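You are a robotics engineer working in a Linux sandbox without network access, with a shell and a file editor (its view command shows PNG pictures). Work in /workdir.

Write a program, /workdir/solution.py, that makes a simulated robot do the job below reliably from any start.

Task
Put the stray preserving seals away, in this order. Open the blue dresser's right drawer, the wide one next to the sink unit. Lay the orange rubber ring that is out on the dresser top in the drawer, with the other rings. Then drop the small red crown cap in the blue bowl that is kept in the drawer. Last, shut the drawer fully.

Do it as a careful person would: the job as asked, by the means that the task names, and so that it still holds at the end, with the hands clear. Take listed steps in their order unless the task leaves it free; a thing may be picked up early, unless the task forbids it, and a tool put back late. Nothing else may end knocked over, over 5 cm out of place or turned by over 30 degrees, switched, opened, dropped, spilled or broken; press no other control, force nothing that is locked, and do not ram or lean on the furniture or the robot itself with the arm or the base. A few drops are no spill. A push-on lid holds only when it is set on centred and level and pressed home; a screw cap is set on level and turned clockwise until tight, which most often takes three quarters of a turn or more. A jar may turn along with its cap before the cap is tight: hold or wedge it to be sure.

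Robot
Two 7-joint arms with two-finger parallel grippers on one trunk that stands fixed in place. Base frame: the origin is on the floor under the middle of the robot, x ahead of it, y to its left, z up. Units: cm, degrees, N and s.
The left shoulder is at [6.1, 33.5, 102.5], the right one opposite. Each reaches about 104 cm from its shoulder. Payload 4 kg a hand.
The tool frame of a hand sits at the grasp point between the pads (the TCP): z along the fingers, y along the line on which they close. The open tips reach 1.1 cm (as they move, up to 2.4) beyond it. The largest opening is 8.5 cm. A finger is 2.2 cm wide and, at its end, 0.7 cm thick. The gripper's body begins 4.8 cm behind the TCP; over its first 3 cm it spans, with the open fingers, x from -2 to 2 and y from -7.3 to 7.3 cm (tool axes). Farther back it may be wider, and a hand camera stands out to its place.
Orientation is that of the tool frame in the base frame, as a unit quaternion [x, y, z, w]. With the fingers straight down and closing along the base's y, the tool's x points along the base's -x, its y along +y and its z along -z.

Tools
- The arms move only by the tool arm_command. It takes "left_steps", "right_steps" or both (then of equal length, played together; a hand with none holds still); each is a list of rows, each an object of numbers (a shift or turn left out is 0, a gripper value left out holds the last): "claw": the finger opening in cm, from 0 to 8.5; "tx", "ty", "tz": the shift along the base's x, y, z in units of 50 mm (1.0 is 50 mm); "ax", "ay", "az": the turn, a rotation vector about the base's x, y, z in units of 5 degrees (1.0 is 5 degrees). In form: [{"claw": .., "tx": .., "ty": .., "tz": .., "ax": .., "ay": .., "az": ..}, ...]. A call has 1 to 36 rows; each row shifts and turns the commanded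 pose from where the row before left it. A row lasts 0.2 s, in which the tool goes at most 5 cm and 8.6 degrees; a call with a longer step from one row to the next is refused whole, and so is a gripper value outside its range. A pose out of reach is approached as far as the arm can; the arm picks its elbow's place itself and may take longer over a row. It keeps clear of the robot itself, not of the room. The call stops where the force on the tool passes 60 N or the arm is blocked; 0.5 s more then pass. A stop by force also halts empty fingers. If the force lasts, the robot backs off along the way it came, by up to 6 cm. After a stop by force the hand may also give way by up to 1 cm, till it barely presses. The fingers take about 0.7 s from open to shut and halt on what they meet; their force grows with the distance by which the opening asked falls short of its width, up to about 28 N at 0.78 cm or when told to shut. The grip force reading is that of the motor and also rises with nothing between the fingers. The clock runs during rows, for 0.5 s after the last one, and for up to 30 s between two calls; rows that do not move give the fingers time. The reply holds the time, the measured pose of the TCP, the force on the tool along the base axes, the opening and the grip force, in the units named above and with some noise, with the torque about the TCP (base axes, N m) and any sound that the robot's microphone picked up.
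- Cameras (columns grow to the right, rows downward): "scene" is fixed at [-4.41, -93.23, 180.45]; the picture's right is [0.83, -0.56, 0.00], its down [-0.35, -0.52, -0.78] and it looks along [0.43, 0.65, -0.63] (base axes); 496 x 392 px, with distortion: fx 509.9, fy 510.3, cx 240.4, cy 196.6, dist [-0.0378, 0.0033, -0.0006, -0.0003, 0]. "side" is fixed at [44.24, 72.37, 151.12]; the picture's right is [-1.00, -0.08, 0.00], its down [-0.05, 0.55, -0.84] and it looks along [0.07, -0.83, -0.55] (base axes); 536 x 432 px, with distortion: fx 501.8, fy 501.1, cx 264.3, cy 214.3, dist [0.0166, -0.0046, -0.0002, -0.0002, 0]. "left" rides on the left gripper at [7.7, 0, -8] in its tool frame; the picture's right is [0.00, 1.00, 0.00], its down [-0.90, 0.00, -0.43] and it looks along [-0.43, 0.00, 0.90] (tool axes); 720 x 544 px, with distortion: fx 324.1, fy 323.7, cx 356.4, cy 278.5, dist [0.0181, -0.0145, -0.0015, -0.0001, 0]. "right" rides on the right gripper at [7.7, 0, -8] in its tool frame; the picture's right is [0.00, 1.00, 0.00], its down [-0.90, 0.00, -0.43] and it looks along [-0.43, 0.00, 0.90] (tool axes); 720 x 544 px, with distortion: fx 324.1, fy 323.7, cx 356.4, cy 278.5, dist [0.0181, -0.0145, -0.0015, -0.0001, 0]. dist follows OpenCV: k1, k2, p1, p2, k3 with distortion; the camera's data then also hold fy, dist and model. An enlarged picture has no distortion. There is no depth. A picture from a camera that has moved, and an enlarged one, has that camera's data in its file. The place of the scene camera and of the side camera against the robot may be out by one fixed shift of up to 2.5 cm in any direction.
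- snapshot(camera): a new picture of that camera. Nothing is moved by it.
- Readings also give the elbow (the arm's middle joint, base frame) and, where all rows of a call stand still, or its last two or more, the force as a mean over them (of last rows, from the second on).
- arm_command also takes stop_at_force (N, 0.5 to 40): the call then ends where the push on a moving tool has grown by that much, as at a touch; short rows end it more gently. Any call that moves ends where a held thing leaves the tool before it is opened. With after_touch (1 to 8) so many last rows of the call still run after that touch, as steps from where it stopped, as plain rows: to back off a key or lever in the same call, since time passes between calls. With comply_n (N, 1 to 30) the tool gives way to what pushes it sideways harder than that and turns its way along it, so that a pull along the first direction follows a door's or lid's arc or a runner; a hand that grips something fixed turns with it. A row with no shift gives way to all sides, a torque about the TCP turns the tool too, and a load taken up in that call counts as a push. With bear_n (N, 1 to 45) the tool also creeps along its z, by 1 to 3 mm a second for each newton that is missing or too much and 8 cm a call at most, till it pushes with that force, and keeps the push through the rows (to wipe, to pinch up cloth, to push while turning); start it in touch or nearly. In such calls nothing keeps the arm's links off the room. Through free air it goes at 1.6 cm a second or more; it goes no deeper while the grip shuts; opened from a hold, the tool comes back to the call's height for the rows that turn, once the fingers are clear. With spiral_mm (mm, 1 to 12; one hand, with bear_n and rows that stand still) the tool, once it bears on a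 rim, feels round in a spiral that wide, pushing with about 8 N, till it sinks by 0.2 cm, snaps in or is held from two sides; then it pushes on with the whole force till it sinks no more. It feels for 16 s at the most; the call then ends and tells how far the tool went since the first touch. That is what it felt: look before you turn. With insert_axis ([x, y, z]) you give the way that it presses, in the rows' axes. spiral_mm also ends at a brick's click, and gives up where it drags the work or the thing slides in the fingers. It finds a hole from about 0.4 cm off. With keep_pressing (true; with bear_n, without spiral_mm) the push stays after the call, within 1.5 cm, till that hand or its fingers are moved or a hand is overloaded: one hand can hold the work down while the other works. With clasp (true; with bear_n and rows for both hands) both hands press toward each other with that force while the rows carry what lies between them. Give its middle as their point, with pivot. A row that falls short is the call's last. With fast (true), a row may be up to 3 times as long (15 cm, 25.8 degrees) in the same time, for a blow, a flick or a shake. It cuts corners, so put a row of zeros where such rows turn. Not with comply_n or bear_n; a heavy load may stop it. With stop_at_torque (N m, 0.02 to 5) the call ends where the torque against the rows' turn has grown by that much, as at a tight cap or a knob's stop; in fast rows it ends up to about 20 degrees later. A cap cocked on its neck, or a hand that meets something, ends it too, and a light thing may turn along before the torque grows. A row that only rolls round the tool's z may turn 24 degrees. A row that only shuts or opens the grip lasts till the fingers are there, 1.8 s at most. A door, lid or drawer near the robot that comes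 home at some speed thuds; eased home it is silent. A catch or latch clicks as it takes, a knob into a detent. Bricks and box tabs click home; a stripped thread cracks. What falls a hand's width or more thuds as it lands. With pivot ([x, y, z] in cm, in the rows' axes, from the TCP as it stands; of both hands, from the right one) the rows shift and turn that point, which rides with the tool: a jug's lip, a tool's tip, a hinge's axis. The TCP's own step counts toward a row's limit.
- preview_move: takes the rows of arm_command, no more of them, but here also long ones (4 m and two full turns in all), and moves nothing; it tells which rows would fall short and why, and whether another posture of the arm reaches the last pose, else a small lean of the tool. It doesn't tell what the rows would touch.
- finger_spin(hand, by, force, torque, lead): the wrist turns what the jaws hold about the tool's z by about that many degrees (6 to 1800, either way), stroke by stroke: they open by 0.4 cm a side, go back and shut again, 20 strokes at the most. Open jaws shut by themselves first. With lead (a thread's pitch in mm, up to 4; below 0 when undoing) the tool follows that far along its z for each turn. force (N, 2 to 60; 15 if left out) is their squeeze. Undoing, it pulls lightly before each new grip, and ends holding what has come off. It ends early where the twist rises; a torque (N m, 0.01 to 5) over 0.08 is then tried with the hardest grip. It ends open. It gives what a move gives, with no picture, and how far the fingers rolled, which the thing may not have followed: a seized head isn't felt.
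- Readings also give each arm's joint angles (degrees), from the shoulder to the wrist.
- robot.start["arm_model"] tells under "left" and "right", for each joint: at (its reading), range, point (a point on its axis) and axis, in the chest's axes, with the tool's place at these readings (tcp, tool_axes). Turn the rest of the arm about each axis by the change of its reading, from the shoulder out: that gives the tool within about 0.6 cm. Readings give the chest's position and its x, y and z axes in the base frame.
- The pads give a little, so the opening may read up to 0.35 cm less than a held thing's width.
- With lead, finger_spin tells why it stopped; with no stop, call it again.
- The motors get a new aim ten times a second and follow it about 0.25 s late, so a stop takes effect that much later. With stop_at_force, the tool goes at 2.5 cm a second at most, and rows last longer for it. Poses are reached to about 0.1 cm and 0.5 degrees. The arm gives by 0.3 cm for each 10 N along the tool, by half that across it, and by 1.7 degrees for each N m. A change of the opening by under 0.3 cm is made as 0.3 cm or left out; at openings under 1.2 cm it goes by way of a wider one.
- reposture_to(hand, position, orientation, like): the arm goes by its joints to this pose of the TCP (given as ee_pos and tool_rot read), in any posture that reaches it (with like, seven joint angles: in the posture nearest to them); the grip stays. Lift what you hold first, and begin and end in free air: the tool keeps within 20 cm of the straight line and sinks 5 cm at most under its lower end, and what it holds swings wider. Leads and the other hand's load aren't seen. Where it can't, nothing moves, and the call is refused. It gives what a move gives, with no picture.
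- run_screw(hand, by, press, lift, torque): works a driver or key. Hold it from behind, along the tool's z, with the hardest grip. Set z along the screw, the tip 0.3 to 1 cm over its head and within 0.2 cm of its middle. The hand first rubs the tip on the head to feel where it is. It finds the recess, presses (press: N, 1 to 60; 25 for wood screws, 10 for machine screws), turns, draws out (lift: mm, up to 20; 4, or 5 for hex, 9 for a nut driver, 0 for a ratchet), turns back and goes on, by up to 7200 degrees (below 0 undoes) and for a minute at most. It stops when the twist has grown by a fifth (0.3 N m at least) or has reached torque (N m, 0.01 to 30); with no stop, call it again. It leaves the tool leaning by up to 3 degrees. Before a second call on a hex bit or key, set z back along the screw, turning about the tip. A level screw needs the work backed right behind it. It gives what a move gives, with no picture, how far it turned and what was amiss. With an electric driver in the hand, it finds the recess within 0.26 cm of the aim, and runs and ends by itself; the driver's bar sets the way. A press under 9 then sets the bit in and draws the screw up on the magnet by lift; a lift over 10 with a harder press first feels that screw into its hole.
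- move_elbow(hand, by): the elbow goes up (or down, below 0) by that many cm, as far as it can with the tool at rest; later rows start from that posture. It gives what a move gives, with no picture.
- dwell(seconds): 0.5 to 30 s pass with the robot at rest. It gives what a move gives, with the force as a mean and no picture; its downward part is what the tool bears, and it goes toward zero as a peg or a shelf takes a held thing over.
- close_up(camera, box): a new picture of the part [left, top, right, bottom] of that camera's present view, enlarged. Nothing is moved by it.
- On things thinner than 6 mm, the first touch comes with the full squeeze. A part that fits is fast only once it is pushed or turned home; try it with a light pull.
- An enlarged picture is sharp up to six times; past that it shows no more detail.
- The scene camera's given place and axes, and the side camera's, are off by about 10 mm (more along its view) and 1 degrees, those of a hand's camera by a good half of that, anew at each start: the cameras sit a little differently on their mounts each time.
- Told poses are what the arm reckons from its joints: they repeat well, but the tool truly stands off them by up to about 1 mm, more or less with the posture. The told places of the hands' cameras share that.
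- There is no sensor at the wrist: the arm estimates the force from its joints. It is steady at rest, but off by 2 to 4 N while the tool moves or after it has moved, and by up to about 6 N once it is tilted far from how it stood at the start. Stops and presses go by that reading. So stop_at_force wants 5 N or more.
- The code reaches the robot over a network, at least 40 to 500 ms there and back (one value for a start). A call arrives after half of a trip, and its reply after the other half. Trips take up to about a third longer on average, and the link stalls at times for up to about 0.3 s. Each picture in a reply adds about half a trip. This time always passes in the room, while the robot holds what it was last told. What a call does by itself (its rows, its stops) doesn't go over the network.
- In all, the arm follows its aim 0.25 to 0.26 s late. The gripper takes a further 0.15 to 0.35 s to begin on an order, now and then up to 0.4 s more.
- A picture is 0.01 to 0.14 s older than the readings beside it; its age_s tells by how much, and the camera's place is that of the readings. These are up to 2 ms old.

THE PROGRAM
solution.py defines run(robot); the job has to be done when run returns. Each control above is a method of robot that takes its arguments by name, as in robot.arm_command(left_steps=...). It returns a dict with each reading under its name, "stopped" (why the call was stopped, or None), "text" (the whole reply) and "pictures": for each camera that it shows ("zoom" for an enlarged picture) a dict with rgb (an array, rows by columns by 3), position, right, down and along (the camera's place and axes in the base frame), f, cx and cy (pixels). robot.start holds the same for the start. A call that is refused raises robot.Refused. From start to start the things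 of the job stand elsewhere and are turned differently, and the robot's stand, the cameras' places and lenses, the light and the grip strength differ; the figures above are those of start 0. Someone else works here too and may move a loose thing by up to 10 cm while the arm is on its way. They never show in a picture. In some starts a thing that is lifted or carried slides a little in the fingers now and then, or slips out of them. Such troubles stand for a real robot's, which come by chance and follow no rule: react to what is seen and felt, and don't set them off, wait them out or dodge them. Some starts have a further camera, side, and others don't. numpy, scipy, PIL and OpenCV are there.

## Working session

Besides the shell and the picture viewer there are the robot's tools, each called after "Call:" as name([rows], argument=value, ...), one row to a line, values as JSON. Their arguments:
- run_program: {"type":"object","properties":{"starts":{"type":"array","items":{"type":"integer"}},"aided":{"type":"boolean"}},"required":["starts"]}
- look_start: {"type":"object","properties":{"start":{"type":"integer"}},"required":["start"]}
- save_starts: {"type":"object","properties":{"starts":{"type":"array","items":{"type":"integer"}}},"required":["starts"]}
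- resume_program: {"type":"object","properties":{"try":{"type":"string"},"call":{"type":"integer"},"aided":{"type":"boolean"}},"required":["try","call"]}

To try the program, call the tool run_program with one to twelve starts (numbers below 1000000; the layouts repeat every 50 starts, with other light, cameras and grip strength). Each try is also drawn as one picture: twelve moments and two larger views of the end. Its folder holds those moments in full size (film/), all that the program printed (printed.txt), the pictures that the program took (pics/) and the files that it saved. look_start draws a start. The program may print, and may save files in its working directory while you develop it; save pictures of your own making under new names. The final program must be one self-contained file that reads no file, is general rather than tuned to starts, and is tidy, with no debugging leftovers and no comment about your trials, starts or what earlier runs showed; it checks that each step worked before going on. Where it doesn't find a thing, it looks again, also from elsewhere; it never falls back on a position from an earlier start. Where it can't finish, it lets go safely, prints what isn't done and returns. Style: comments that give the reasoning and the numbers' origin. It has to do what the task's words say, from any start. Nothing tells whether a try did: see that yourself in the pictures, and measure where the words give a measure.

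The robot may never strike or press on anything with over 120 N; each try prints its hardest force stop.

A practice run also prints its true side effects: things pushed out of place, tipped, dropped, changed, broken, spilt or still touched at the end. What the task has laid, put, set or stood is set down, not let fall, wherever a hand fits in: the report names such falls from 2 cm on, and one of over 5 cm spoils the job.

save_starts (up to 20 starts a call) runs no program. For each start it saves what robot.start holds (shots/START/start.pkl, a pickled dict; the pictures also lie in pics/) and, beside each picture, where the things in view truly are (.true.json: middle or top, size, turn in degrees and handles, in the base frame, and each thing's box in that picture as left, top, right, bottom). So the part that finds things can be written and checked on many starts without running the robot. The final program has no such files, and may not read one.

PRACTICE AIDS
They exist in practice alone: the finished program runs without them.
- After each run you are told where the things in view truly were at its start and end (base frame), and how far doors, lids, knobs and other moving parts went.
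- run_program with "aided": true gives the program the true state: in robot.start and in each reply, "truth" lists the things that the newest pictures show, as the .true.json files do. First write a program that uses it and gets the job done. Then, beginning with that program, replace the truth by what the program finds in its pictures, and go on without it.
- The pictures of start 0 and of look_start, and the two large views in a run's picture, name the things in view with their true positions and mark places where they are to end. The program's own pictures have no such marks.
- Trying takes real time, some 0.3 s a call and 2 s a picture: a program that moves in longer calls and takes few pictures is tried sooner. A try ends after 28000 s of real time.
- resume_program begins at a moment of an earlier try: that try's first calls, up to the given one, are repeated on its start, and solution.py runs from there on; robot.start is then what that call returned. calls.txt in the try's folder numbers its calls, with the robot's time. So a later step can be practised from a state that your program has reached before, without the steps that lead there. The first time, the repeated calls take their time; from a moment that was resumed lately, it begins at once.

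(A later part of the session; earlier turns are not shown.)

```bash
cd /workdir; ls; ls src runs; wc -l src/*; cat mk.sh
```

```text
cal1.py
cal2.py
cal3.py
cal4.py
cam.py
chk.sh
clean.py
es.pkl
es2.pkl
ex1.py
ex2.py
ex3.py
f0.txt
f1.txt
fake.py
lib.py
mk.sh
mont.py
pics
pl.sh
runs
shots
solution.py
src
src_v1
start0
t1.py
t10.py
t11.py
t12.py
t2.py
t3.py
t4.py
t5.py
t6.py
t7.py
t8.py
t9.py
tab.py
v
vm.py
xlib.py
runs:
004_start2
005_start2
006_start2
007_start2
008_start0
009_start0
010_start16
010_start20
010_start25
010_start42
010_start48
010_start51
011_start1
011_start41
011_start48
012_start2
013_start13
013_start16
013_start23
013_start26
013_start3
013_start41
013_start42
013_start51
014_start104
014_start105
014_start106
014_start107
014_start108
014_start109
014_start110
014_start111
014_start112
014_start114
014_start115
014_start117

src:
00_head.py
10_arm.py
20_camera.py
25_find.py
26_chart.py
30_body.py
40_eyes_aided.py
50_job.py
90_dbg.py
  204 src/00_head.py
  242 src/10_arm.py
  149 src/20_camera.py
   92 src/25_find.py
  123 src/26_chart.py
  177 src/30_body.py
   36 src/40_eyes_aided.py
  544 src/50_job.py
   62 src/90_dbg.py
 1629 total
cat src/00_head.py src/10_arm.py src/20_camera.py src/25_find.py src/26_chart.py src/30_body.py src/50_job.py > clean.py
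if [ "$1" = final ]; then cp clean.py solution.py; else cat clean.py src/90_dbg.py > solution.py; fi
```

```bash
cd /workdir; cat src/00_head* src/10_arm*
```

```text
"""Put the stray preserving seals away in the blue dresser's right drawer.

The order of work: find the dresser, open the drawer, lay the rubber ring beside
the other rings, drop the crown cap in the blue bowl, shut the drawer.

Everything is found with the hand cameras. The robot may stand near, far or askew,
so no posture is fixed: each step offers many ways to hold the hand, and a planner
takes one that keeps the whole arm clear of the furniture and of its joint limits.

Units are cm, degrees and N. A pose is a 4 x 4 matrix in the base frame. "Dresser
coordinates" have their origin on the floor under the middle of the shut drawer's
front, x into the dresser, y to the left and z up.
"""

import itertools
from collections import namedtuple

import cv2
import numpy as np
from scipy.ndimage import map_coordinates
from scipy.optimize import least_squares
from scipy.spatial import cKDTree
from scipy.spatial.transform import Rotation

SIDES = ("left", "right")
OTHER = {"left": "right", "right": "left"}
UP = np.array([0.0, 0.0, 1.0])
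FINGERS_DOWN = np.diag([-1.0, 1.0, -1.0])  # tool axes, closing along y

# The dresser's build, measured by triangulation and by touch (dresser coordinates).
TOP_Z = 89.0             # the work top
TOP_EDGE_X = -1.0        # its black front edge overhangs the drawer fronts
TOP_UNDER_Z = 86.2       # lower border of that edge
TOP_RIGHT_Y = -27.6      # its end at the sink unit
FRAME_X, FRAME_UNDER_Z = -0.3, 82.9   # lower edge of the frame over the drawers
FRONT_HALF = 27.2        # half the drawer front's width
FRONT_TOP_Z = 82.6       # the drawer front's upper edge
FRONT_THICK = 1.6
WALL_X, WALL_TOP_Z = 2.7, 80.2   # inner face and upper edge of the box wall behind the front
RAIL_Z, RAIL_THICK, RAIL_DEPTH = 71.8, 1.2, 2.1  # the flat pull rail along its foot
FLOOR_Z = 73.6           # the drawer's floor
FLOOR_HALF = 23.8        # half that floor's width
TRAVEL = 32.2            # from shut to the end stop

# The things' sizes.
RING_RADIUS, RING_THICK = 4.1, 0.6    # to the middle of the wall; the wall's diameter
CAP_RADIUS = 1.5
BOWL_RADIUS, BOWL_RIM_Z, BOWL_FLOOR_Z = 6.4, 77.8, 74.3

# The hand, from the robot's description.
FULL_OPENING = 8.5
FINGER_HALF = 1.1        # half a finger's width
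FINGER_THICK = 0.7
CAMERA_AT = np.array([7.7, 0.0, -8.0])
CAMERA_TILT = 25.5       # by which it looks across the fingers: asin(0.43)


class Trouble(Exception):
    """A step did not work out; the message says what."""


# ----------------------------------------------------------------------------
# Geometry
# ----------------------------------------------------------------------------

def unit(v):
    return v / np.maximum(np.linalg.norm(v, axis=-1, keepdims=True), 1e-9)


def turn(vector):
    """Rotation matrix of a rotation vector in degrees."""
    return Rotation.from_rotvec(np.asarray(vector, float), degrees=True).as_matrix()


def make_pose(axes, position):
    pose = np.eye(4)
    pose[:3, :3], pose[:3, 3] = axes, position
    return pose


def shifted(pose, shift):
    return make_pose(pose[:3, :3], pose[:3, 3] + shift)


def transform(pose, points):
    return np.asarray(points) @ pose[:3, :3].T + pose[:3, 3]


def pose_steps(start, goal):
    """The shift and the rotation vector that lead from one pose to another."""
    spin = Rotation.from_matrix(goal[:3, :3] @ start[:3, :3].T).as_rotvec(degrees=True)
    return goal[:3, 3] - start[:3, 3], spin


def straight_legs(poses, count):
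    """`count` poses along each straight leg of routes given as (routes, poses, 4, 4)."""
    start, goal = poses[:, :-1], poses[:, 1:]
    relative = goal[..., :3, :3] @ np.swapaxes(start[..., :3, :3], -1, -2)
    spin = Rotation.from_matrix(relative.reshape(-1, 3, 3)).as_rotvec()
    legs = []
    for share in np.arange(1, count + 1) / count:
        pose = start + share * (goal - start)
        part = Rotation.from_rotvec(share * spin).as_matrix().reshape(relative.shape)
        pose[..., :3, :3] = part @ start[..., :3, :3]
        legs.append(pose)
    legs = np.stack(legs, axis=2).reshape(len(poses), -1, 4, 4)
    return np.concatenate([poses[:, :1], legs], axis=1)


def box_distance(points, low, high):
    outside = np.maximum(np.maximum(low - points, points - high), 0)
    return np.sqrt(np.einsum("...i,...i", outside, outside))


def tip_length(opening):
    """How far the finger tips reach past the TCP: 1.1 cm open, 2.4 cm shut.

    The fingers swing on 5.7 cm links, so the tips follow a circle between these.
    """
    return np.sqrt(5.7 ** 2 - (opening / 2 - 0.62) ** 2) - 3.3


class Dresser:
    """Where the dresser stands, how far its drawer is out, and what is in the way."""

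    def __init__(self, x, y, yaw):
        self.drawn = 0.0
        # Till the spray bottle has been seen, the top's left half counts as taken by it.
        self.bottle = (12, 55, 30, 84)
        self.move_to(x, y, yaw)

    def move_to(self, x, y, yaw):
        self.place = np.array([x, y, yaw], float)
        self.frame = make_pose(turn([0, 0, yaw]), [x, y, 0])
        self.inward = self.frame[:3, 0]

    def to_base(self, points):
        return transform(self.frame, points)

    def to_local(self, points):
        return (np.asarray(points) - self.frame[:3, 3]) @ self.frame[:3, :3]

    def hand_axes(self, lean, heading, roll=180):
        """Tool axes: fingers `lean` degrees from straight down, toward `heading`.

        Heading 0 is into the dresser, positive to the left. With roll 180 the hand
        camera is on top, where it stays off the surface; with 0 it is underneath.
        """
        return (self.frame[:3, :3] @ turn([0, 0, heading]) @ turn([0, -lean, 0])
                @ FINGERS_DOWN @ turn([0, 0, roll]))

    def tip_pose(self, tip, axes, opening):
        """The pose that puts the middle between the finger tips at a local point."""
        return make_pose(axes, self.to_base(tip) - tip_length(opening) * axes[:, 2])

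    @staticmethod
    def solids(drawn):
        """What hides the inside of the drawer, as boxes (x0, x1, y0, y1, z0, z1)."""
        front = -drawn
        return [
            (TOP_EDGE_X, 55, -28, 84, TOP_UNDER_Z, TOP_Z),   # work top
            (FRAME_X, 55, -28, 84, FRAME_UNDER_Z, TOP_Z),    # frame over the drawers
            (front, front + FRONT_THICK, -FRONT_HALF, FRONT_HALF, 70.8, FRONT_TOP_Z),
            (front, front + WALL_X, -26, 26, 71, WALL_TOP_Z),
            (front, 55, -26, -FLOOR_HALF, 71, 82),           # the drawer's side walls
            (front, 55, FLOOR_HALF, 26, 71, 82),
        ]

    def boxes(self, drawn):
        """All that the arms keep clear of, with the drawer out by `drawn`."""
        front = -drawn
        return np.array(self.solids(drawn) + [
            (front - RAIL_DEPTH, front, -FRONT_HALF, FRONT_HALF, 71.2, 72.4),
            (front, 55, -26, 26, 71, FLOOR_Z + 1),           # floor, with flat things on it
            (0, 55, -28, 84, 0, FLOOR_Z),                    # cupboard below
            (0, 55, 25, 84, 0, TOP_Z),                       # left drawer
            (-RAIL_DEPTH, 0, 27, 84, 71, 72.5),              # its rail
            (-3.3, 0, -3.5, 58, 64.8, 66.2),                 # door handles
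            (12.3, 55, -28, 84, 123, 220),                   # upper cupboard
            (8.5, 13, 20, 35, 126, 145),                     # its handles
            (26.3, 55, -28, 84, 108.5, 124),                 # box under it
            (23.5, 55, 8, 84, 110, 124),                     # scoops under it
            (17, 55, -28, -24, TOP_Z, 124),                  # its side wall
            (28, 44, -22, -5, TOP_Z, 94),                    # low clutter at the back
            (3, 55, 45, 84, TOP_Z, 96),                      # and on the left half
            (*self.bottle, TOP_Z, 111),
            (-2, 60, -200, TOP_RIGHT_Y, 0, 87),              # sink unit
            (-5.5, 0, -200, -40, 50, 78),                    # its handles
            (9, 60, -200, -28, 87, 220),                     # what stands and hangs there
            (-30, 60, 84, 250, 0, 95),                       # table beyond the dresser
        ], np.float32)

    def hides(self, points, eye):
        """Which local points the solids hide from an eye at a place in the base frame."""
        rays = (self.to_local(eye) - points).astype(np.float32)
        rays[np.abs(rays) < 1e-4] = 1e-4
        hidden = np.zeros(points.shape[:-1], bool)
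        for box in np.array(self.solids(self.drawn), np.float32):
            low, high = (box[::2] - points) / rays, (box[1::2] - points) / rays
            enters, leaves = np.minimum(low, high).max(axis=-1), np.maximum(low, high).min(axis=-1)
            hidden |= np.maximum(enters, 0) < np.minimum(leaves, 1)
        return hidden


# ----------------------------------------------------------------------------
# Arm model and planner
# ----------------------------------------------------------------------------

# The robot's own plate, mast with head, and pedestal, as boxes in the base frame.
PLATE = (-12, 16, -46.3, 46.3, 69, 74.2)
TRUNK = [PLATE, (-9, -1, -4, 4, 74, 145), (-16, 5, -13, 13, 140, 175), (-9, 9, -9, 9, 0, 70)]
# No camera looks overhead or behind the robot, so the arms stay out of there.
UNSEEN = [(-99, 150, -150, 150, 160, 220), (-99, -40, -150, 150, 0, 220)]
# Balls along shoulder-elbow, elbow-wrist and the wrist; the joint housings set the radii.
LINK_SHARES = np.linspace(0, 1, 6)[:, None]
LINK_RADII = np.array([6.0] * 6 + [6.0] + [5.0] * 5)


def hand_balls(opening, with_tips):
    """Balls (x, y, z, radius) in the tool frame that cover the hand."""
    half, tip = opening / 2, tip_length(opening)
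    balls = [(0, 0, z, 3.9) for z in (-12, -15.5, -19, -22.5, -26)]
    balls += [(8.3, 0, -10, 2.2), (5.5, 0, -12.3, 1.4), (6, 0, -16, 2.3)]  # cameras
    for s in (-1, 1):
        balls += [(0, s * (half + 1.1), tip - 3.3, 1.25), (0, s * (half + 1.4), tip - 5.8, 1.85),
                  (0, s * (half + 1.9), tip - 7.6, 1.85),                  # finger links
                  (0, s * (4.4 + opening / 9), -7.5, 2.2), (0, s * 1.8, -9, 2.7),
                  (6, s * 3, -16, 2.3),                                    # wrist camera
                  (-4.8, s, -10.2, 1.7), (-4.8, s, -12.2, 1.7)]            # plug housing
        if with_tips:
            balls += [(0, s * (half + 0.4), tip - 1.0, 1.4)]
    return np.array(balls, np.float32)


class Arm:
    """Kinematics of one arm, for many postures at once."""

    def __init__(self, side, start):
        model = start["arm_model"][side]
        chest = make_pose(np.array(start["chest axes"]).T, start["chest position"])
        self.rest = np.array(model["at"])
        self.low, self.high = np.array(model["range"]).T
        self.axes = unit(np.array(model["axis"]) @ chest[:3, :3].T)
        self.points = transform(chest, model["point"])
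        tool_axes = Rotation.from_matrix(np.array(model["tool_axes"]).T).as_matrix()
        self.tool = chest @ make_pose(tool_axes, model["tcp"])
        self.twists = np.zeros((7, 4, 4))
        for twist, axis, point in zip(self.twists, self.axes, self.points):
            twist[:3, :3] = np.cross(np.eye(3), axis)
            twist[:3, 3] = -np.cross(axis, point)
        # A table of postures with the upper arm raised, to start searches from.
        low, high = self.low + 10, self.high - 10
        low[1] = -60
        self.table = np.random.default_rng(0).uniform(low, high, (60000, 7))
        self.index = cKDTree(self.features(self.forward(self.table)[0]))

    @staticmethod
    def features(pose):
        wrist = pose[..., :3, 3] - 31 * pose[..., :3, 2]
        return np.concatenate([wrist, 20 * pose[..., :3, 2], 10 * pose[..., :3, 0]], -1)

    def forward(self, joints):
        """Tool poses, and the joints' points and axes, for (n, 7) joint angles."""
        angles = np.radians(joints - self.rest)[..., None, None]
        chain = np.broadcast_to(np.eye(4), (len(joints), 4, 4))
        points, axes = [], []
        for j, twist in enumerate(self.twists):
            points.append(chain[:, :3, :3] @ self.points[j] + chain[:, :3, 3])
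            axes.append(chain[:, :3, :3] @ self.axes[j])
            chain = chain @ (np.eye(4) + np.sin(angles[:, j]) * twist
                             + (1 - np.cos(angles[:, j])) * (twist @ twist))
        return chain @ self.tool, np.stack(points, 1), np.stack(axes, 1)

    def solve(self, joints, goals, rounds):
        """Move postures to the goal poses by least joint motion; also tell which arrive."""
        for _ in range(rounds + 1):
            pose, points, axes = self.forward(joints)
            spin = np.cross(pose[:, :3, :3], goals[:, :3, :3], axis=1).sum(axis=2) / 2
            miss = np.concatenate([goals[:, :3, 3] - pose[:, :3, 3], 30 * spin], 1)
            lever = np.cross(axes, pose[:, None, :3, 3] - points)
            jacobian = np.concatenate([lever, 30 * axes], 2)
            damped = np.swapaxes(jacobian, 1, 2) @ jacobian + np.eye(6)
            step = np.degrees(jacobian @ np.linalg.solve(damped, miss[..., None]))[..., 0]
            step /= np.maximum(1, np.abs(step).max(axis=1, keepdims=True) / 25)
            joints = np.clip(joints + step, self.low, self.high)
        facing = np.einsum("nij,nij->n", pose[:, :3, :3], goals[:, :3, :3]) > 2
        return joints, facing & (np.linalg.norm(miss, axis=1) < 0.5)

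    def link_balls(self, joints):
        """Tool poses and the centres of the balls on upper arm and forearm."""
        pose, points, _ = self.forward(joints)
        shoulder, elbow, wrist = (points[:, j, None] for j in (1, 3, 5))
        return pose, np.concatenate([shoulder + LINK_SHARES * (elbow - shoulder),
                                     elbow + LINK_SHARES * (wrist - elbow)], 1)

    def all_balls(self, joints):
        """(x, y, z, radius) of the whole arm in one posture, as an obstacle."""
        pose, links = self.link_balls(joints[None])
        hand = hand_balls(FULL_OPENING, True)
        return np.vstack([np.c_[links[0], LINK_RADII], self.column(),
                          np.c_[transform(pose[0], hand[:, :3]), hand[:, 3]]])

    def column(self):
        """Balls on the fixed column under the shoulder."""
        return np.array([(*self.points[0, :2], z, 5.5) for z in (77, 83, 89, 95, 102)])


class Space:
    """Clearances of one arm from the furniture, the trunk, the other arm and itself."""

    def __init__(self, arm, dresser, others, hand):
        self.arm, self.dresser, self.others, self.hand = arm, dresser, others, hand

    def gap(self, centres, radii, drawn):
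        """The least gap of each set of (n, balls, 3) centres to all that stands still."""
        centres = centres.astype(np.float32)
        local = self.dresser.to_local(centres).astype(np.float32)
        nearest = np.full(centres.shape[:2], np.inf, np.float32)
        for points, boxes in ((local, self.dresser.boxes(drawn)),
                              (centres, np.array(TRUNK + UNSEEN, np.float32))):
            for box in boxes:
                nearest = np.minimum(nearest, box_distance(points, box[::2], box[1::2]))
        for ball in self.others:
            nearest = np.minimum(nearest, box_distance(centres, ball[:3], ball[:3]) - ball[3])
        return (nearest - radii).min(axis=1)

    def hand_centres(self, poses):
        return self.hand[:, :3] @ np.swapaxes(poses[:, :3, :3], 1, 2) + poses[:, None, :3, 3]

    def hand_gap(self, poses, drawn):
        return self.gap(self.hand_centres(poses), self.hand[:, 3], drawn)

    def link_gap(self, joints, drawn):
        pose, links = self.arm.link_balls(joints)
        # The hand and the forearm's far half can also meet their own column and upper arm.
        outer = np.concatenate([links[:, 9:], self.hand_centres(pose)], 1)
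        column = np.broadcast_to(self.arm.column()[:, :3], (len(joints), 5, 3))
        inner = np.concatenate([column, links[:, 1:3]], 1)
        own = np.linalg.norm(outer[:, :, None] - inner[:, None], axis=3).min(axis=2)
        own = (own - np.r_[LINK_RADII[9:], self.hand[:, 3]] - 6).min(axis=1)
        return np.minimum(own, self.gap(links[:, 1:], LINK_RADII[1:], drawn))

    def posture_gap(self, joints):
        drawn = self.dresser.drawn
        return np.minimum(self.link_gap(joints, drawn),
                          self.hand_gap(self.arm.forward(joints)[0], drawn))

    def find_path(self, start, goal):
        """Postures from start to goal, joined by free straight joint moves, or None.

        Two random trees grow toward each other; then corners are cut where possible.
        """
        ends = self.posture_gap(np.array([start, goal]))

        def free_part(a, b):
            """The postures, 2 degrees apart, on the way from a to b till one is too near."""
            way = np.linspace(a, b, int(np.abs(b - a).max() / 2) + 2)
            # 3 cm is wanted, less only near an end that itself has less.
            need = np.full(len(way), 3.0)
            for end, gap in zip((start, goal), ends):
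                need = np.minimum(need, gap - 0.3 + 0.06 * np.abs(way - end).max(axis=1))
            blocked = np.flatnonzero(self.posture_gap(way) < need)
            return (way, True) if len(blocked) == 0 else (way[:max(blocked[0], 1)], False)

        if free_part(start, goal)[1]:
            return [start, goal]
        rng = np.random.default_rng(0)
        low = np.maximum(np.minimum(start, goal) - 45, self.arm.low + 5)
        high = np.minimum(np.maximum(start, goal) + 45, self.arm.high - 5)
        trees = [[start]], [[goal]]  # each node is kept as its whole branch
        for attempt in range(400):
            aim, tips = rng.uniform(low, high), []
            for tree in trees[::1 if attempt % 2 else -1]:
                branch = min(tree, key=lambda b: np.linalg.norm(b[-1] - aim))
                way, whole = free_part(branch[-1], aim)
                aim = way[-1] if whole and tips else way[min(len(way) * 2 // 3, 25)]
                tree.append(branch + [aim])
                tips.append(aim)
            if whole:
                nodes = trees[0][-1] + trees[1][-1][::-1]
                path, here = [start], 0
                while here < len(nodes) - 1:
                    here = next((k for k in range(len(nodes) - 1, here + 1, -1)
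                                 if free_part(nodes[here], nodes[k])[1]), here + 1)
                    path.append(nodes[here])
                return path
        return None


# One way to do a step: the hand, the poses that it passes in straight lines, how far
# the drawer is out at each of them, a cost, and what the step wants to remember.
Way = namedtuple("Way", "side poses drawn cost note", defaults=(None, 0.0, None))
LEG_SAMPLES = 4


def cost_of(entry):
    return entry[0]


def detour(path):
    """By how many degrees a path through postures is longer than the straight one."""
    return np.linalg.norm(np.diff(path, axis=0), axis=1).sum() - np.linalg.norm(path[-1] - path[0])


def shortfall(have, want):
    return np.maximum(0, 1 - have / want) ** 2


def rate_ways(space, ways, now):
    """[(cost, way, first posture)] for the ways that one arm can go, in several postures."""
    arm = space.arm
    poses = straight_legs(np.array([way.poses for way in ways]), LEG_SAMPLES)
    count, length = poses.shape[:2]
    keys = ways[0].drawn or [space.dresser.drawn] * len(ways[0].poses)
    drawn = np.interp(np.arange(length) / LEG_SAMPLES, np.arange(len(keys)), keys)
    hand = np.array([space.hand_gap(poses[:, k], drawn[k]) for k in range(length)])
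    which = np.flatnonzero(hand.min(axis=0) > 0.3)
    if len(which) == 0:
        return []
    seeds = arm.table[arm.index.query(arm.features(poses[which, 0]), 16)[1]]
    seeds[:, 0] = now
    joints, which = seeds.reshape(-1, 7), np.repeat(which, 16)
    first, links = joints, np.full(len(which), np.inf)
    limits, elbow, wrist = links.copy(), links.copy(), links.copy()
    for k in range(length):
        if len(which) == 0:
            return []
        joints, keep = arm.solve(joints, poses[which, k], 12 if k == 0 else 3)
        first = joints if k == 0 else first
        links = np.minimum(links, space.link_gap(joints, drawn[k]))
        limits = np.minimum(limits, np.minimum(joints - arm.low, arm.high - joints).min(axis=1))
        elbow = np.minimum(elbow, joints[:, 3])           # 0: stretched out
        wrist = np.minimum(wrist, np.abs(joints[:, 5]))   # 0: two wrist axes in line
        keep &= (links > 1.5) & (limits > 4) & (elbow > 12)
        which, joints, first, links, limits, elbow, wrist = (
            a[keep] for a in (which, joints, first, links, limits, elbow, wrist))
    # The arm picks its elbow's place itself on straight moves, so the links and the
    # joints are given much more room than the hand, whose path is certain.
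    # With the second joint at 0, two shoulder axes are in line and a posture is not hit well.
    tight = shortfall(hand[:, which], 2)
    cost = (5 * tight.max(axis=0) + 5 * tight.mean(axis=0) + 6 * shortfall(links, 7)
            + 6 * shortfall(limits, 25) + 4 * shortfall(elbow, 45) + 3 * shortfall(wrist, 25)
            + shortfall(np.abs(first[:, 1]), 15) + np.linalg.norm(first - now, axis=1) / 120)
    return [(c + ways[w].cost, ways[w], q) for c, w, q in zip(cost, which, first)]
```

```bash
cd /workdir; cat src/20_camera* src/25_find* src/26_chart*
```

```text
# ----------------------------------------------------------------------------
# Pictures
# ----------------------------------------------------------------------------

def sample(image, pixels):
    """Bilinear values of an image at (..., 2) pixels; NaN outside of it."""
    rows, cols = pixels[..., 1], pixels[..., 0]
    return map_coordinates(image, [rows, cols], order=1, cval=np.nan)


def grid(xs, ys, z):
    """Points (len(xs), len(ys), 3) on a level plane."""
    return np.stack(np.broadcast_arrays(xs[:, None], ys[None], z), axis=-1)


class View:
    """One picture of a hand camera, with the camera's place in the base frame.

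    `error` is the mount's error: a shift (cm) and a turn (degrees) in camera axes.
    """

    def __init__(self, picture, error=(0.0,) * 6):
        self.focal = np.array([picture["f"], picture.get("fy", picture["f"])])
        self.centre = np.array([picture["cx"], picture["cy"]])
        self.dist = np.array(picture.get("dist", np.zeros(5)), float)
        told_axes = np.array([picture[k] for k in ("right", "down", "along")]).T
        self.position = picture["position"] + told_axes @ error[:3]
        self.axes = told_axes @ turn(error[3:])
        rgb = cv2.GaussianBlur(np.asarray(picture["rgb"], np.float32), (0, 0), 0.8)
        self.grey = rgb.mean(axis=2)
        # Logarithms make contrasts the same in dim and in bright light; the 12
        # keeps the grain of near-black pixels from counting as contrast.
        logs = np.log(rgb + 12)
        self.light = logs.mean(axis=2)
        # The brighter part of a picture is floor, work top or drawer lining, all
        # nearly white, so its colour is taken for the camera's colour cast.
        logs -= np.median(logs[self.light >= np.percentile(self.light, 60)], axis=0)
        self.red = logs[..., 0] - logs[..., 1]
        self.blue = logs[..., 2] - logs[..., 0]

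    def pixels_of(self, local):
        """Pixels of points in camera axes; far off the picture for those out of sight."""
        depth = np.maximum(local[..., 2], 1e-3)
        x, y = local[..., 0] / depth, local[..., 1] / depth
        k1, k2, p1, p2, k3 = self.dist
        r2 = np.minimum(x * x + y * y, 3.0)  # the lens model folds back farther out
        gain = 1 + r2 * (k1 + r2 * (k2 + r2 * k3))
        bent = np.stack([x * gain + 2 * p1 * x * y + p2 * (r2 + 2 * x * x),
                         y * gain + 2 * p2 * x * y + p1 * (r2 + 2 * y * y)], -1)
        return np.where(r2[..., None] < 3.0, bent * self.focal + self.centre, -1e4)

    def project(self, points):
        return self.pixels_of((points - self.position) @ self.axes)

    def blank_hand(self, pose, opening):
        """Set the pixels that show the camera's own hand to NaN: nothing is known there."""
        rows, cols = np.indices(self.grey.shape)
        plane = (np.dstack([cols, rows]) - self.centre) / self.focal
        rays = np.dstack([plane, np.ones_like(rows)]) @ self.axes.T @ pose[:3, :3]
        eye = (self.position - pose[:3, 3]) @ pose[:3, :3]
        hand, half = np.zeros(rows.shape, bool), opening / 2
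        # Each ray is tested against the hand's outline at several planes across the fingers.
        for x in np.linspace(-1, 1, 9) * (FINGER_HALF + 0.15):
            crossing = eye + rays * (x - eye[0]) / np.minimum(rays[..., :1], -1e-6)
            out, back = np.abs(crossing[..., 1]), tip_length(opening) - crossing[..., 2]
            outer = np.interp(back, (0, 3.3, 6), (half + 1.1, half + 2.3, 7.8))
            hand |= (back > -0.15) & (out < outer) & ((out > half - 0.15) | (crossing[..., 2] < -3.8))
        for image in (self.grey, self.light, self.red, self.blue):
            image[hand] = np.nan
        return self


def edge_points(edges):
    """Points on model edges, each given as (start, end, way to its brighter side, count).

    Each point comes with two neighbours: one along the edge and one on that side.
    """
    return np.array([[point, point + 0.05 * unit(np.subtract(end, start)),
                      point + 0.05 * np.array(brighter)]
                     for start, end, brighter, count in edges
                     for point in np.linspace(start, end, count)])


def edge_normals(pixels):
    """Unit normals toward the brighter side, for the pixels of `edge_points`."""
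    along = unit(pixels[:, 1] - pixels[:, 0])
    normal = np.c_[-along[:, 1], along[:, 0]]
    return normal * np.sign(np.sum(normal * (pixels[:, 2] - pixels[:, 0]), 1, keepdims=True))


def nearest_edges(grey, pixels, reach):
    """Find, for model edge points, the picture's edge within `reach` pixels across each.

    Returns the edge's pixels, and normals that are zero where no edge was found.
    """
    middle, normal = pixels[:, 0], edge_normals(pixels)
    steps = np.arange(-reach - 1, reach + 1.1, 0.5)
    profile = sample(grey, middle[:, None] + steps[:, None] * normal[:, None])
    rise = np.nan_to_num(profile[:, 4:] - profile[:, :-4], nan=0.0)  # over 2 pixels
    best = rise.argmax(axis=1)
    inner = np.clip(best, 1, rise.shape[1] - 2)
    before, peak, after = (rise[np.arange(len(rise)), inner + k] for k in (-1, 0, 1))
    between = 0.5 * (before - after) / np.minimum(before - 2 * peak + after, -1e-6)
    offset = steps[inner + 2] + 0.5 * np.clip(between, -1, 1)
    found = (best == inner) & (peak > 3)  # the grain is 1 to 2 grey levels
    return middle + offset[:, None] * normal, normal * found[:, None]


def fit_edges(views, pixels_for, guess, spread):
    """The numbers near `guess` at which `pixels_for(view, numbers)` lie on edges."""
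    def misses(numbers, edges):
        across = [np.sum((pixels_for(view, numbers)[:, 0] - pixels) * normals, axis=1)
                  for view, (pixels, normals) in zip(views, edges)]
        return np.concatenate(across + [(numbers - guess) / spread])

    numbers = guess
    for reach in (6, 4, 3):
        edges = [nearest_edges(view.grey, pixels_for(view, numbers), reach) for view in views]
        numbers = least_squares(misses, numbers, loss="soft_l1", args=(edges,)).x
    return numbers


def mount_error(picture, pose, opening):
    """Measure how a hand camera truly sits, from the open finger pads in its picture.

    Its told place can be off by 2 cm, more than the play around the ring's wall.
    """
    view, tip = View(picture), tip_length(opening)
    edges = []
    for s in (-1, 1):
        # The pad's dark inner face (its near edge is bevelled by 1.3 mm), and the
        # rear end of its grey flank, 3.75 cm behind the tip.
        y, flank = s * opening / 2, s * (opening / 2 + 0.13)
        edges += [([FINGER_HALF, flank, -2.2], [FINGER_HALF, flank, 0.4], [1, 0, 0], 12),
                  ([-FINGER_HALF, y, -2.2], [-FINGER_HALF, y, 0.4], [-1, 0, 0], 12),
                  ([-0.5, y, tip], [0.5, y, tip], [0, 0, 1], 10),
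                  ([FINGER_HALF, y + 0.25 * s, tip - 3.75],
                   [FINGER_HALF, y + 0.55 * s, tip - 3.75], [0, 0, 1], 4)]
    points = (transform(pose, edge_points(edges)) - view.position) @ view.axes
    across_view, along_view = np.arange(-1.75, 1.8, 0.125), np.arange(-3, 3.1, 0.15)
    shifts = np.array(list(itertools.product(across_view, across_view, along_view)))
    pixels = view.pixels_of(points[None, :, 0] - shifts[:, None])
    across = 2.5 * edge_normals(view.pixels_of(points))
    contrast = sample(view.light, pixels + across) - sample(view.light, pixels - across)
    best = shifts[np.nan_to_num(np.clip(contrast, -0.4, 0.4)).mean(axis=1).argmax()]
    return fit_edges([view], lambda v, e: v.pixels_of((points - e[:3]) @ turn(e[3:])),
                     np.r_[best, 0, 0, 0], 0.5)


# ----------------------------------------------------------------------------
# Finding things
# ----------------------------------------------------------------------------

def seen(view, image, dresser, points):
    """An image's values at points given in dresser coordinates."""
    return sample(image, view.project(dresser.to_base(points)))


def evidence(contrast, most, axis=-1):
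    """Sum of contrasts, each counting for 1 at the most; unseen places count for nothing."""
    return np.nansum(np.clip(contrast / most, -1, 1), axis=axis)


def find_dresser(views):
    """The dresser, with its drawer shut, in pictures from above its front; or None.

    The top's black edge over a blue front gives its distance and yaw. Where the blue
    ends at the white sink unit, and the gap between the drawers, give the rest.
    """
    distances, ys = np.arange(30, 110, 0.4), np.arange(-90, 91, 4.0)
    best = (0, 0, 0)
    for yaw in np.arange(-75, 76, 1.0):
        trial, score = Dresser(0, 0, yaw), 0
        for view in views:
            # Two heights in the band keep the floor's thin joints from passing for it.
            top, upper, lower = (seen(view, view.light, trial, grid(distances + x, ys, z))
                                 for x, z in ((0, TOP_Z), (TOP_EDGE_X, 88.4), (TOP_EDGE_X, 87)))
            front, floor = (seen(view, view.blue, trial, grid(distances + x, ys, z))
                            for x, z in ((0, 25), (-12, 0)))
            band = np.minimum((top - np.maximum(upper, lower)) / 0.6, (front - floor) / 0.1)
            score = score + evidence(np.maximum(band, 0), 1)
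        best = max(best, (score.max(), yaw, distances[score.argmax()]))
    length, yaw, distance = best
    trial, ys, score = Dresser(0, 0, yaw), np.arange(-90, 90, 0.2), 0
    for view in views:
        def on_front(image, y, heights):
            return np.stack([seen(view, image, trial, grid(np.array([distance]), ys + y, z))[0]
                             for z in heights], axis=-1)

        heights = np.arange(74.5, 82)
        beside = np.minimum(*(on_front(view.light, FRONT_HALF + y, heights) for y in (-0.8, 1.3)))
        score = score + evidence(beside - on_front(view.light, FRONT_HALF + 0.25, heights), 0.3)
        heights = np.arange(15, 61, 6)
        score = score + evidence(on_front(view.blue, -FRONT_HALF + 2, heights)
                                 - on_front(view.blue, -FRONT_HALF - 5, heights), 0.15)
    if length < 10 or score.max() < 10:  # 40 cm of the band, and ten points at the sides
        return None
    edges = edge_points([
        ([TOP_EDGE_X, -26, TOP_Z], [TOP_EDGE_X, 70, TOP_Z], [1, 0, 0], 49),
        ([0, FRONT_HALF, 74.5], [0, FRONT_HALF, 81.5], [0, -1, 0], 8),
        ([0, FRONT_HALF + 0.5, 74.5], [0, FRONT_HALF + 0.5, 81.5], [0, 1, 0], 8)])
    rough = np.r_[trial.to_base([distance, ys[score.argmax()], 0])[:2], yaw]
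    return Dresser(*fit_edges(views, lambda view, place: view.project(Dresser(*place).to_base(edges)),
                              rough, 1.0))


def find_drawn(view, dresser):
    """How far the drawer is out; None if under 6 cm, or if its front is out of sight.

    The upper face of its front is lighter and bluer than all that lies behind it.
    """
    drawn, ys = np.arange(6, TRAVEL + 1, 0.1), np.arange(-22, 23.0)

    def behind(image, x):
        return seen(view, image, dresser, grid(x - drawn, ys, FRONT_TOP_Z))

    both = view.light + view.blue
    step = behind(both, FRONT_THICK - 0.3) - behind(both, FRONT_THICK + 0.3)
    lining = np.max([behind(view.blue, x) for x in (3.3, 4.2, 5.1)], axis=0)
    bluer = behind(view.blue, FRONT_THICK - 0.4) - lining > 0.1
    score = evidence(step * bluer, 0.5)
    return drawn[score > 0.9 * score.max()].mean() if score.max() > 5 else None


def find_bottle(view, dresser):
    """The footprint (x0, x1, y0, y1) of the yellow spray bottle on the top, or None."""
    yellow = ((view.blue < -0.45) & (view.red < 0.25)).astype(np.uint8)
    whole = np.zeros(yellow.shape, np.float32)  # with the label filled in
    for outline in cv2.findContours(yellow, cv2.RETR_EXTERNAL, cv2.CHAIN_APPROX_SIMPLE)[0]:
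        cv2.fillConvexPoly(whole, cv2.convexHull(outline), 1)
    cells = grid(np.arange(0, 45, 0.5), np.arange(-28, 70, 0.5), TOP_Z)
    under = cells[np.all([seen(view, whole, dresser, cells + height * UP) > 0.5
                          for height in (1, 5, 9)], axis=0)]
    if len(under) < 40:
        return None
    # The places that it hides pass this test too; it is 6 cm deep.
    near = under[:, 0].min()
    ys = under[under[:, 0] < near + 6, 1]
    return near, near + 6, ys.min(), ys.max()


class Chart:
    """A picture laid flat on a level plane, in which things on that plane keep their shape."""

    CELL = 0.15
    # Against the white of the room, ring and cap measure 0.6 to 1.5 in `red`, and the
    # glossy bowl 0.3 to 0.8 in `blue`; top and drawer lining stay within 0.1 of zero.
    RED, BLUE = 0.33, 0.22

    def __init__(self, view, dresser, z):
        self.points = grid(np.arange(-40, 48, self.CELL), np.arange(-30, 56, self.CELL), z)
        pixels = view.project(dresser.to_base(self.points))
        pixels[dresser.hides(self.points.astype(np.float32), view.position)] = -1e4
        self.light = sample(view.light, pixels)
        self.known = np.isfinite(self.light)
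        self.red = sample(view.red, pixels) > self.RED
        self.blue = sample(view.blue, pixels) > self.BLUE

    def within(self, centre, inner, outer):
        """The cells between two radii around a point."""
        radius = np.linalg.norm(self.points[..., :2] - centre[:2], axis=2)
        return (radius >= inner) & (radius <= outer)

    def share(self, mask, inner, outer):
        """For each cell, how much of the band between two radii around it is in a mask."""
        steps = np.arange(-int(outer / self.CELL), int(outer / self.CELL) + 1) * self.CELL
        radius = np.hypot(*np.meshgrid(steps, steps))
        band = ((radius >= inner) & (radius <= outer)).astype(np.float32)
        return cv2.filter2D(mask.astype(np.float32), -1, band / band.sum(),
                            borderType=cv2.BORDER_CONSTANT)

    def circles(self, mask, filled, empty, in_sight):
        """Centres, best first, around which a mask fills one band and leaves others empty.

        At least the share `in_sight` of the filled band has to be in the picture.
        """
        def filling(band):
            return self.share(mask, *band) / np.maximum(self.share(self.known, *band), 0.05)

        score = filling(filled) - np.max([filling(band) for band in empty], axis=0)
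        score[self.share(self.known, *filled) < in_sight] = 0
        centres = []
        while score.max() > 0.6:
            near = self.within(self.points[np.unravel_index(score.argmax(), score.shape)], 0, 1.5)
            centres.append(self.points[near & (score > score.max() - 0.05)].mean(axis=0))
            score[near] = 0
        return centres

    def things(self):
        """The cells on which something lies: coloured, or dark and under 2.5 cm wide.

        The second finds the steel clips by their dark parts, and passes over shadows.
        """
        light = np.where(self.known, self.light, 0).astype(np.float32)
        dark = cv2.morphologyEx(light, cv2.MORPH_BLACKHAT, np.ones((17, 17), np.uint8)) > 0.3
        return self.red | self.blue | (dark & self.known)


# A thing to be pinched: how far from its centre the jaws take it, how wide it is there,
# and the opening that leaves them 1.1 to 1.3 cm of play on either side.
Thing = namedtuple("Thing", "name radius width opening")
RING = Thing("the ring", RING_RADIUS, RING_THICK, 3.2)
CAP = Thing("the cap", 0, 2 * CAP_RADIUS, 5.2)
HALF_HEIGHT = 0.3  # of both


def find(thing, view, dresser, z):
    """Centres of the rings or caps that lie on a surface at height z, or are held there."""
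    chart = Chart(view, dresser, z + HALF_HEIGHT)
    if thing is RING:
        wall, *beside = ((RING_RADIUS + d - 0.2, RING_RADIUS + d + 0.2) for d in (0, -1.1, 1.1))
        centres = chart.circles(chart.red, wall, beside, 0.35)
    else:
        beside = [(CAP_RADIUS + 0.3, CAP_RADIUS + 1.0)]
        centres = chart.circles(chart.red, (0, CAP_RADIUS), beside, 0.8)
    return [np.r_[centre[:2], z] for centre in centres]


def find_bowl(view, dresser):
    """The middle of the bowl's floor, found from its rim; or None."""
    chart = Chart(view, dresser, BOWL_RIM_Z)
    inside, outside = (BOWL_RADIUS - 1.2, BOWL_RADIUS), (BOWL_RADIUS, BOWL_RADIUS + 1.2)
    centres = [centre for centre in chart.circles(chart.blue, inside, [outside], 0.2)
               if in_drawer(centre, dresser)]
    return np.r_[centres[0][:2], BOWL_FLOOR_Z] if centres else None


def cap_in_bowl(view, dresser, bowl):
    """Whether red shows through the bowl's mouth; a third of the cap's 7 cm2 will do."""
    chart = Chart(view, dresser, BOWL_RIM_Z)
    return np.sum(chart.red & chart.within(bowl, 0, BOWL_RADIUS - 1)) * chart.CELL ** 2 > 2


def on_top(point):
    return TOP_EDGE_X - 0.5 < point[0] and TOP_RIGHT_Y < point[1]


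def in_drawer(point, dresser):
    return FRONT_THICK - dresser.drawn < point[0] and abs(point[1]) < FLOOR_HALF


def gap_between(a, b):
    return np.linalg.norm(np.subtract(a[:2], b[:2]))


def free_spots(chart, taken, dresser, rings):
    """[(centre, cost)]: up to five places on the open floor, close beside the given rings."""
    reach = RING_RADIUS + RING_THICK / 2
    # 1.2 cm from the walls and 1 cm from other things allow for a slide in the fingers.
    xs = np.arange(WALL_X - dresser.drawn + reach + 1.2, TOP_EDGE_X - reach - 1, 0.5)
    side = FLOOR_HALF - reach - 1.2
    spots = grid(xs, np.arange(-side, side, 0.5), FLOOR_Z).reshape(-1, 3)
    x, y = chart.points[..., 0], chart.points[..., 1]
    floor = (x > WALL_X - dresser.drawn + 1.5) & (np.abs(y) < FLOOR_HALF - 1.5)
    room = cKDTree(chart.points[floor & (taken | ~chart.known)][:, :2]).query(spots[:, :2])[0]
    rated = [(spot, min((gap_between(spot, ring) - 2 * reach for ring in rings), default=0) / 3)
             for spot in spots[room > reach + 1]]
    chosen = []
    for spot, cost in sorted(rated, key=lambda entry: entry[1]):
        if all(gap_between(spot, other) > 3 for other, _ in chosen):
            chosen.append((spot, cost))
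    return chosen[:5]
```

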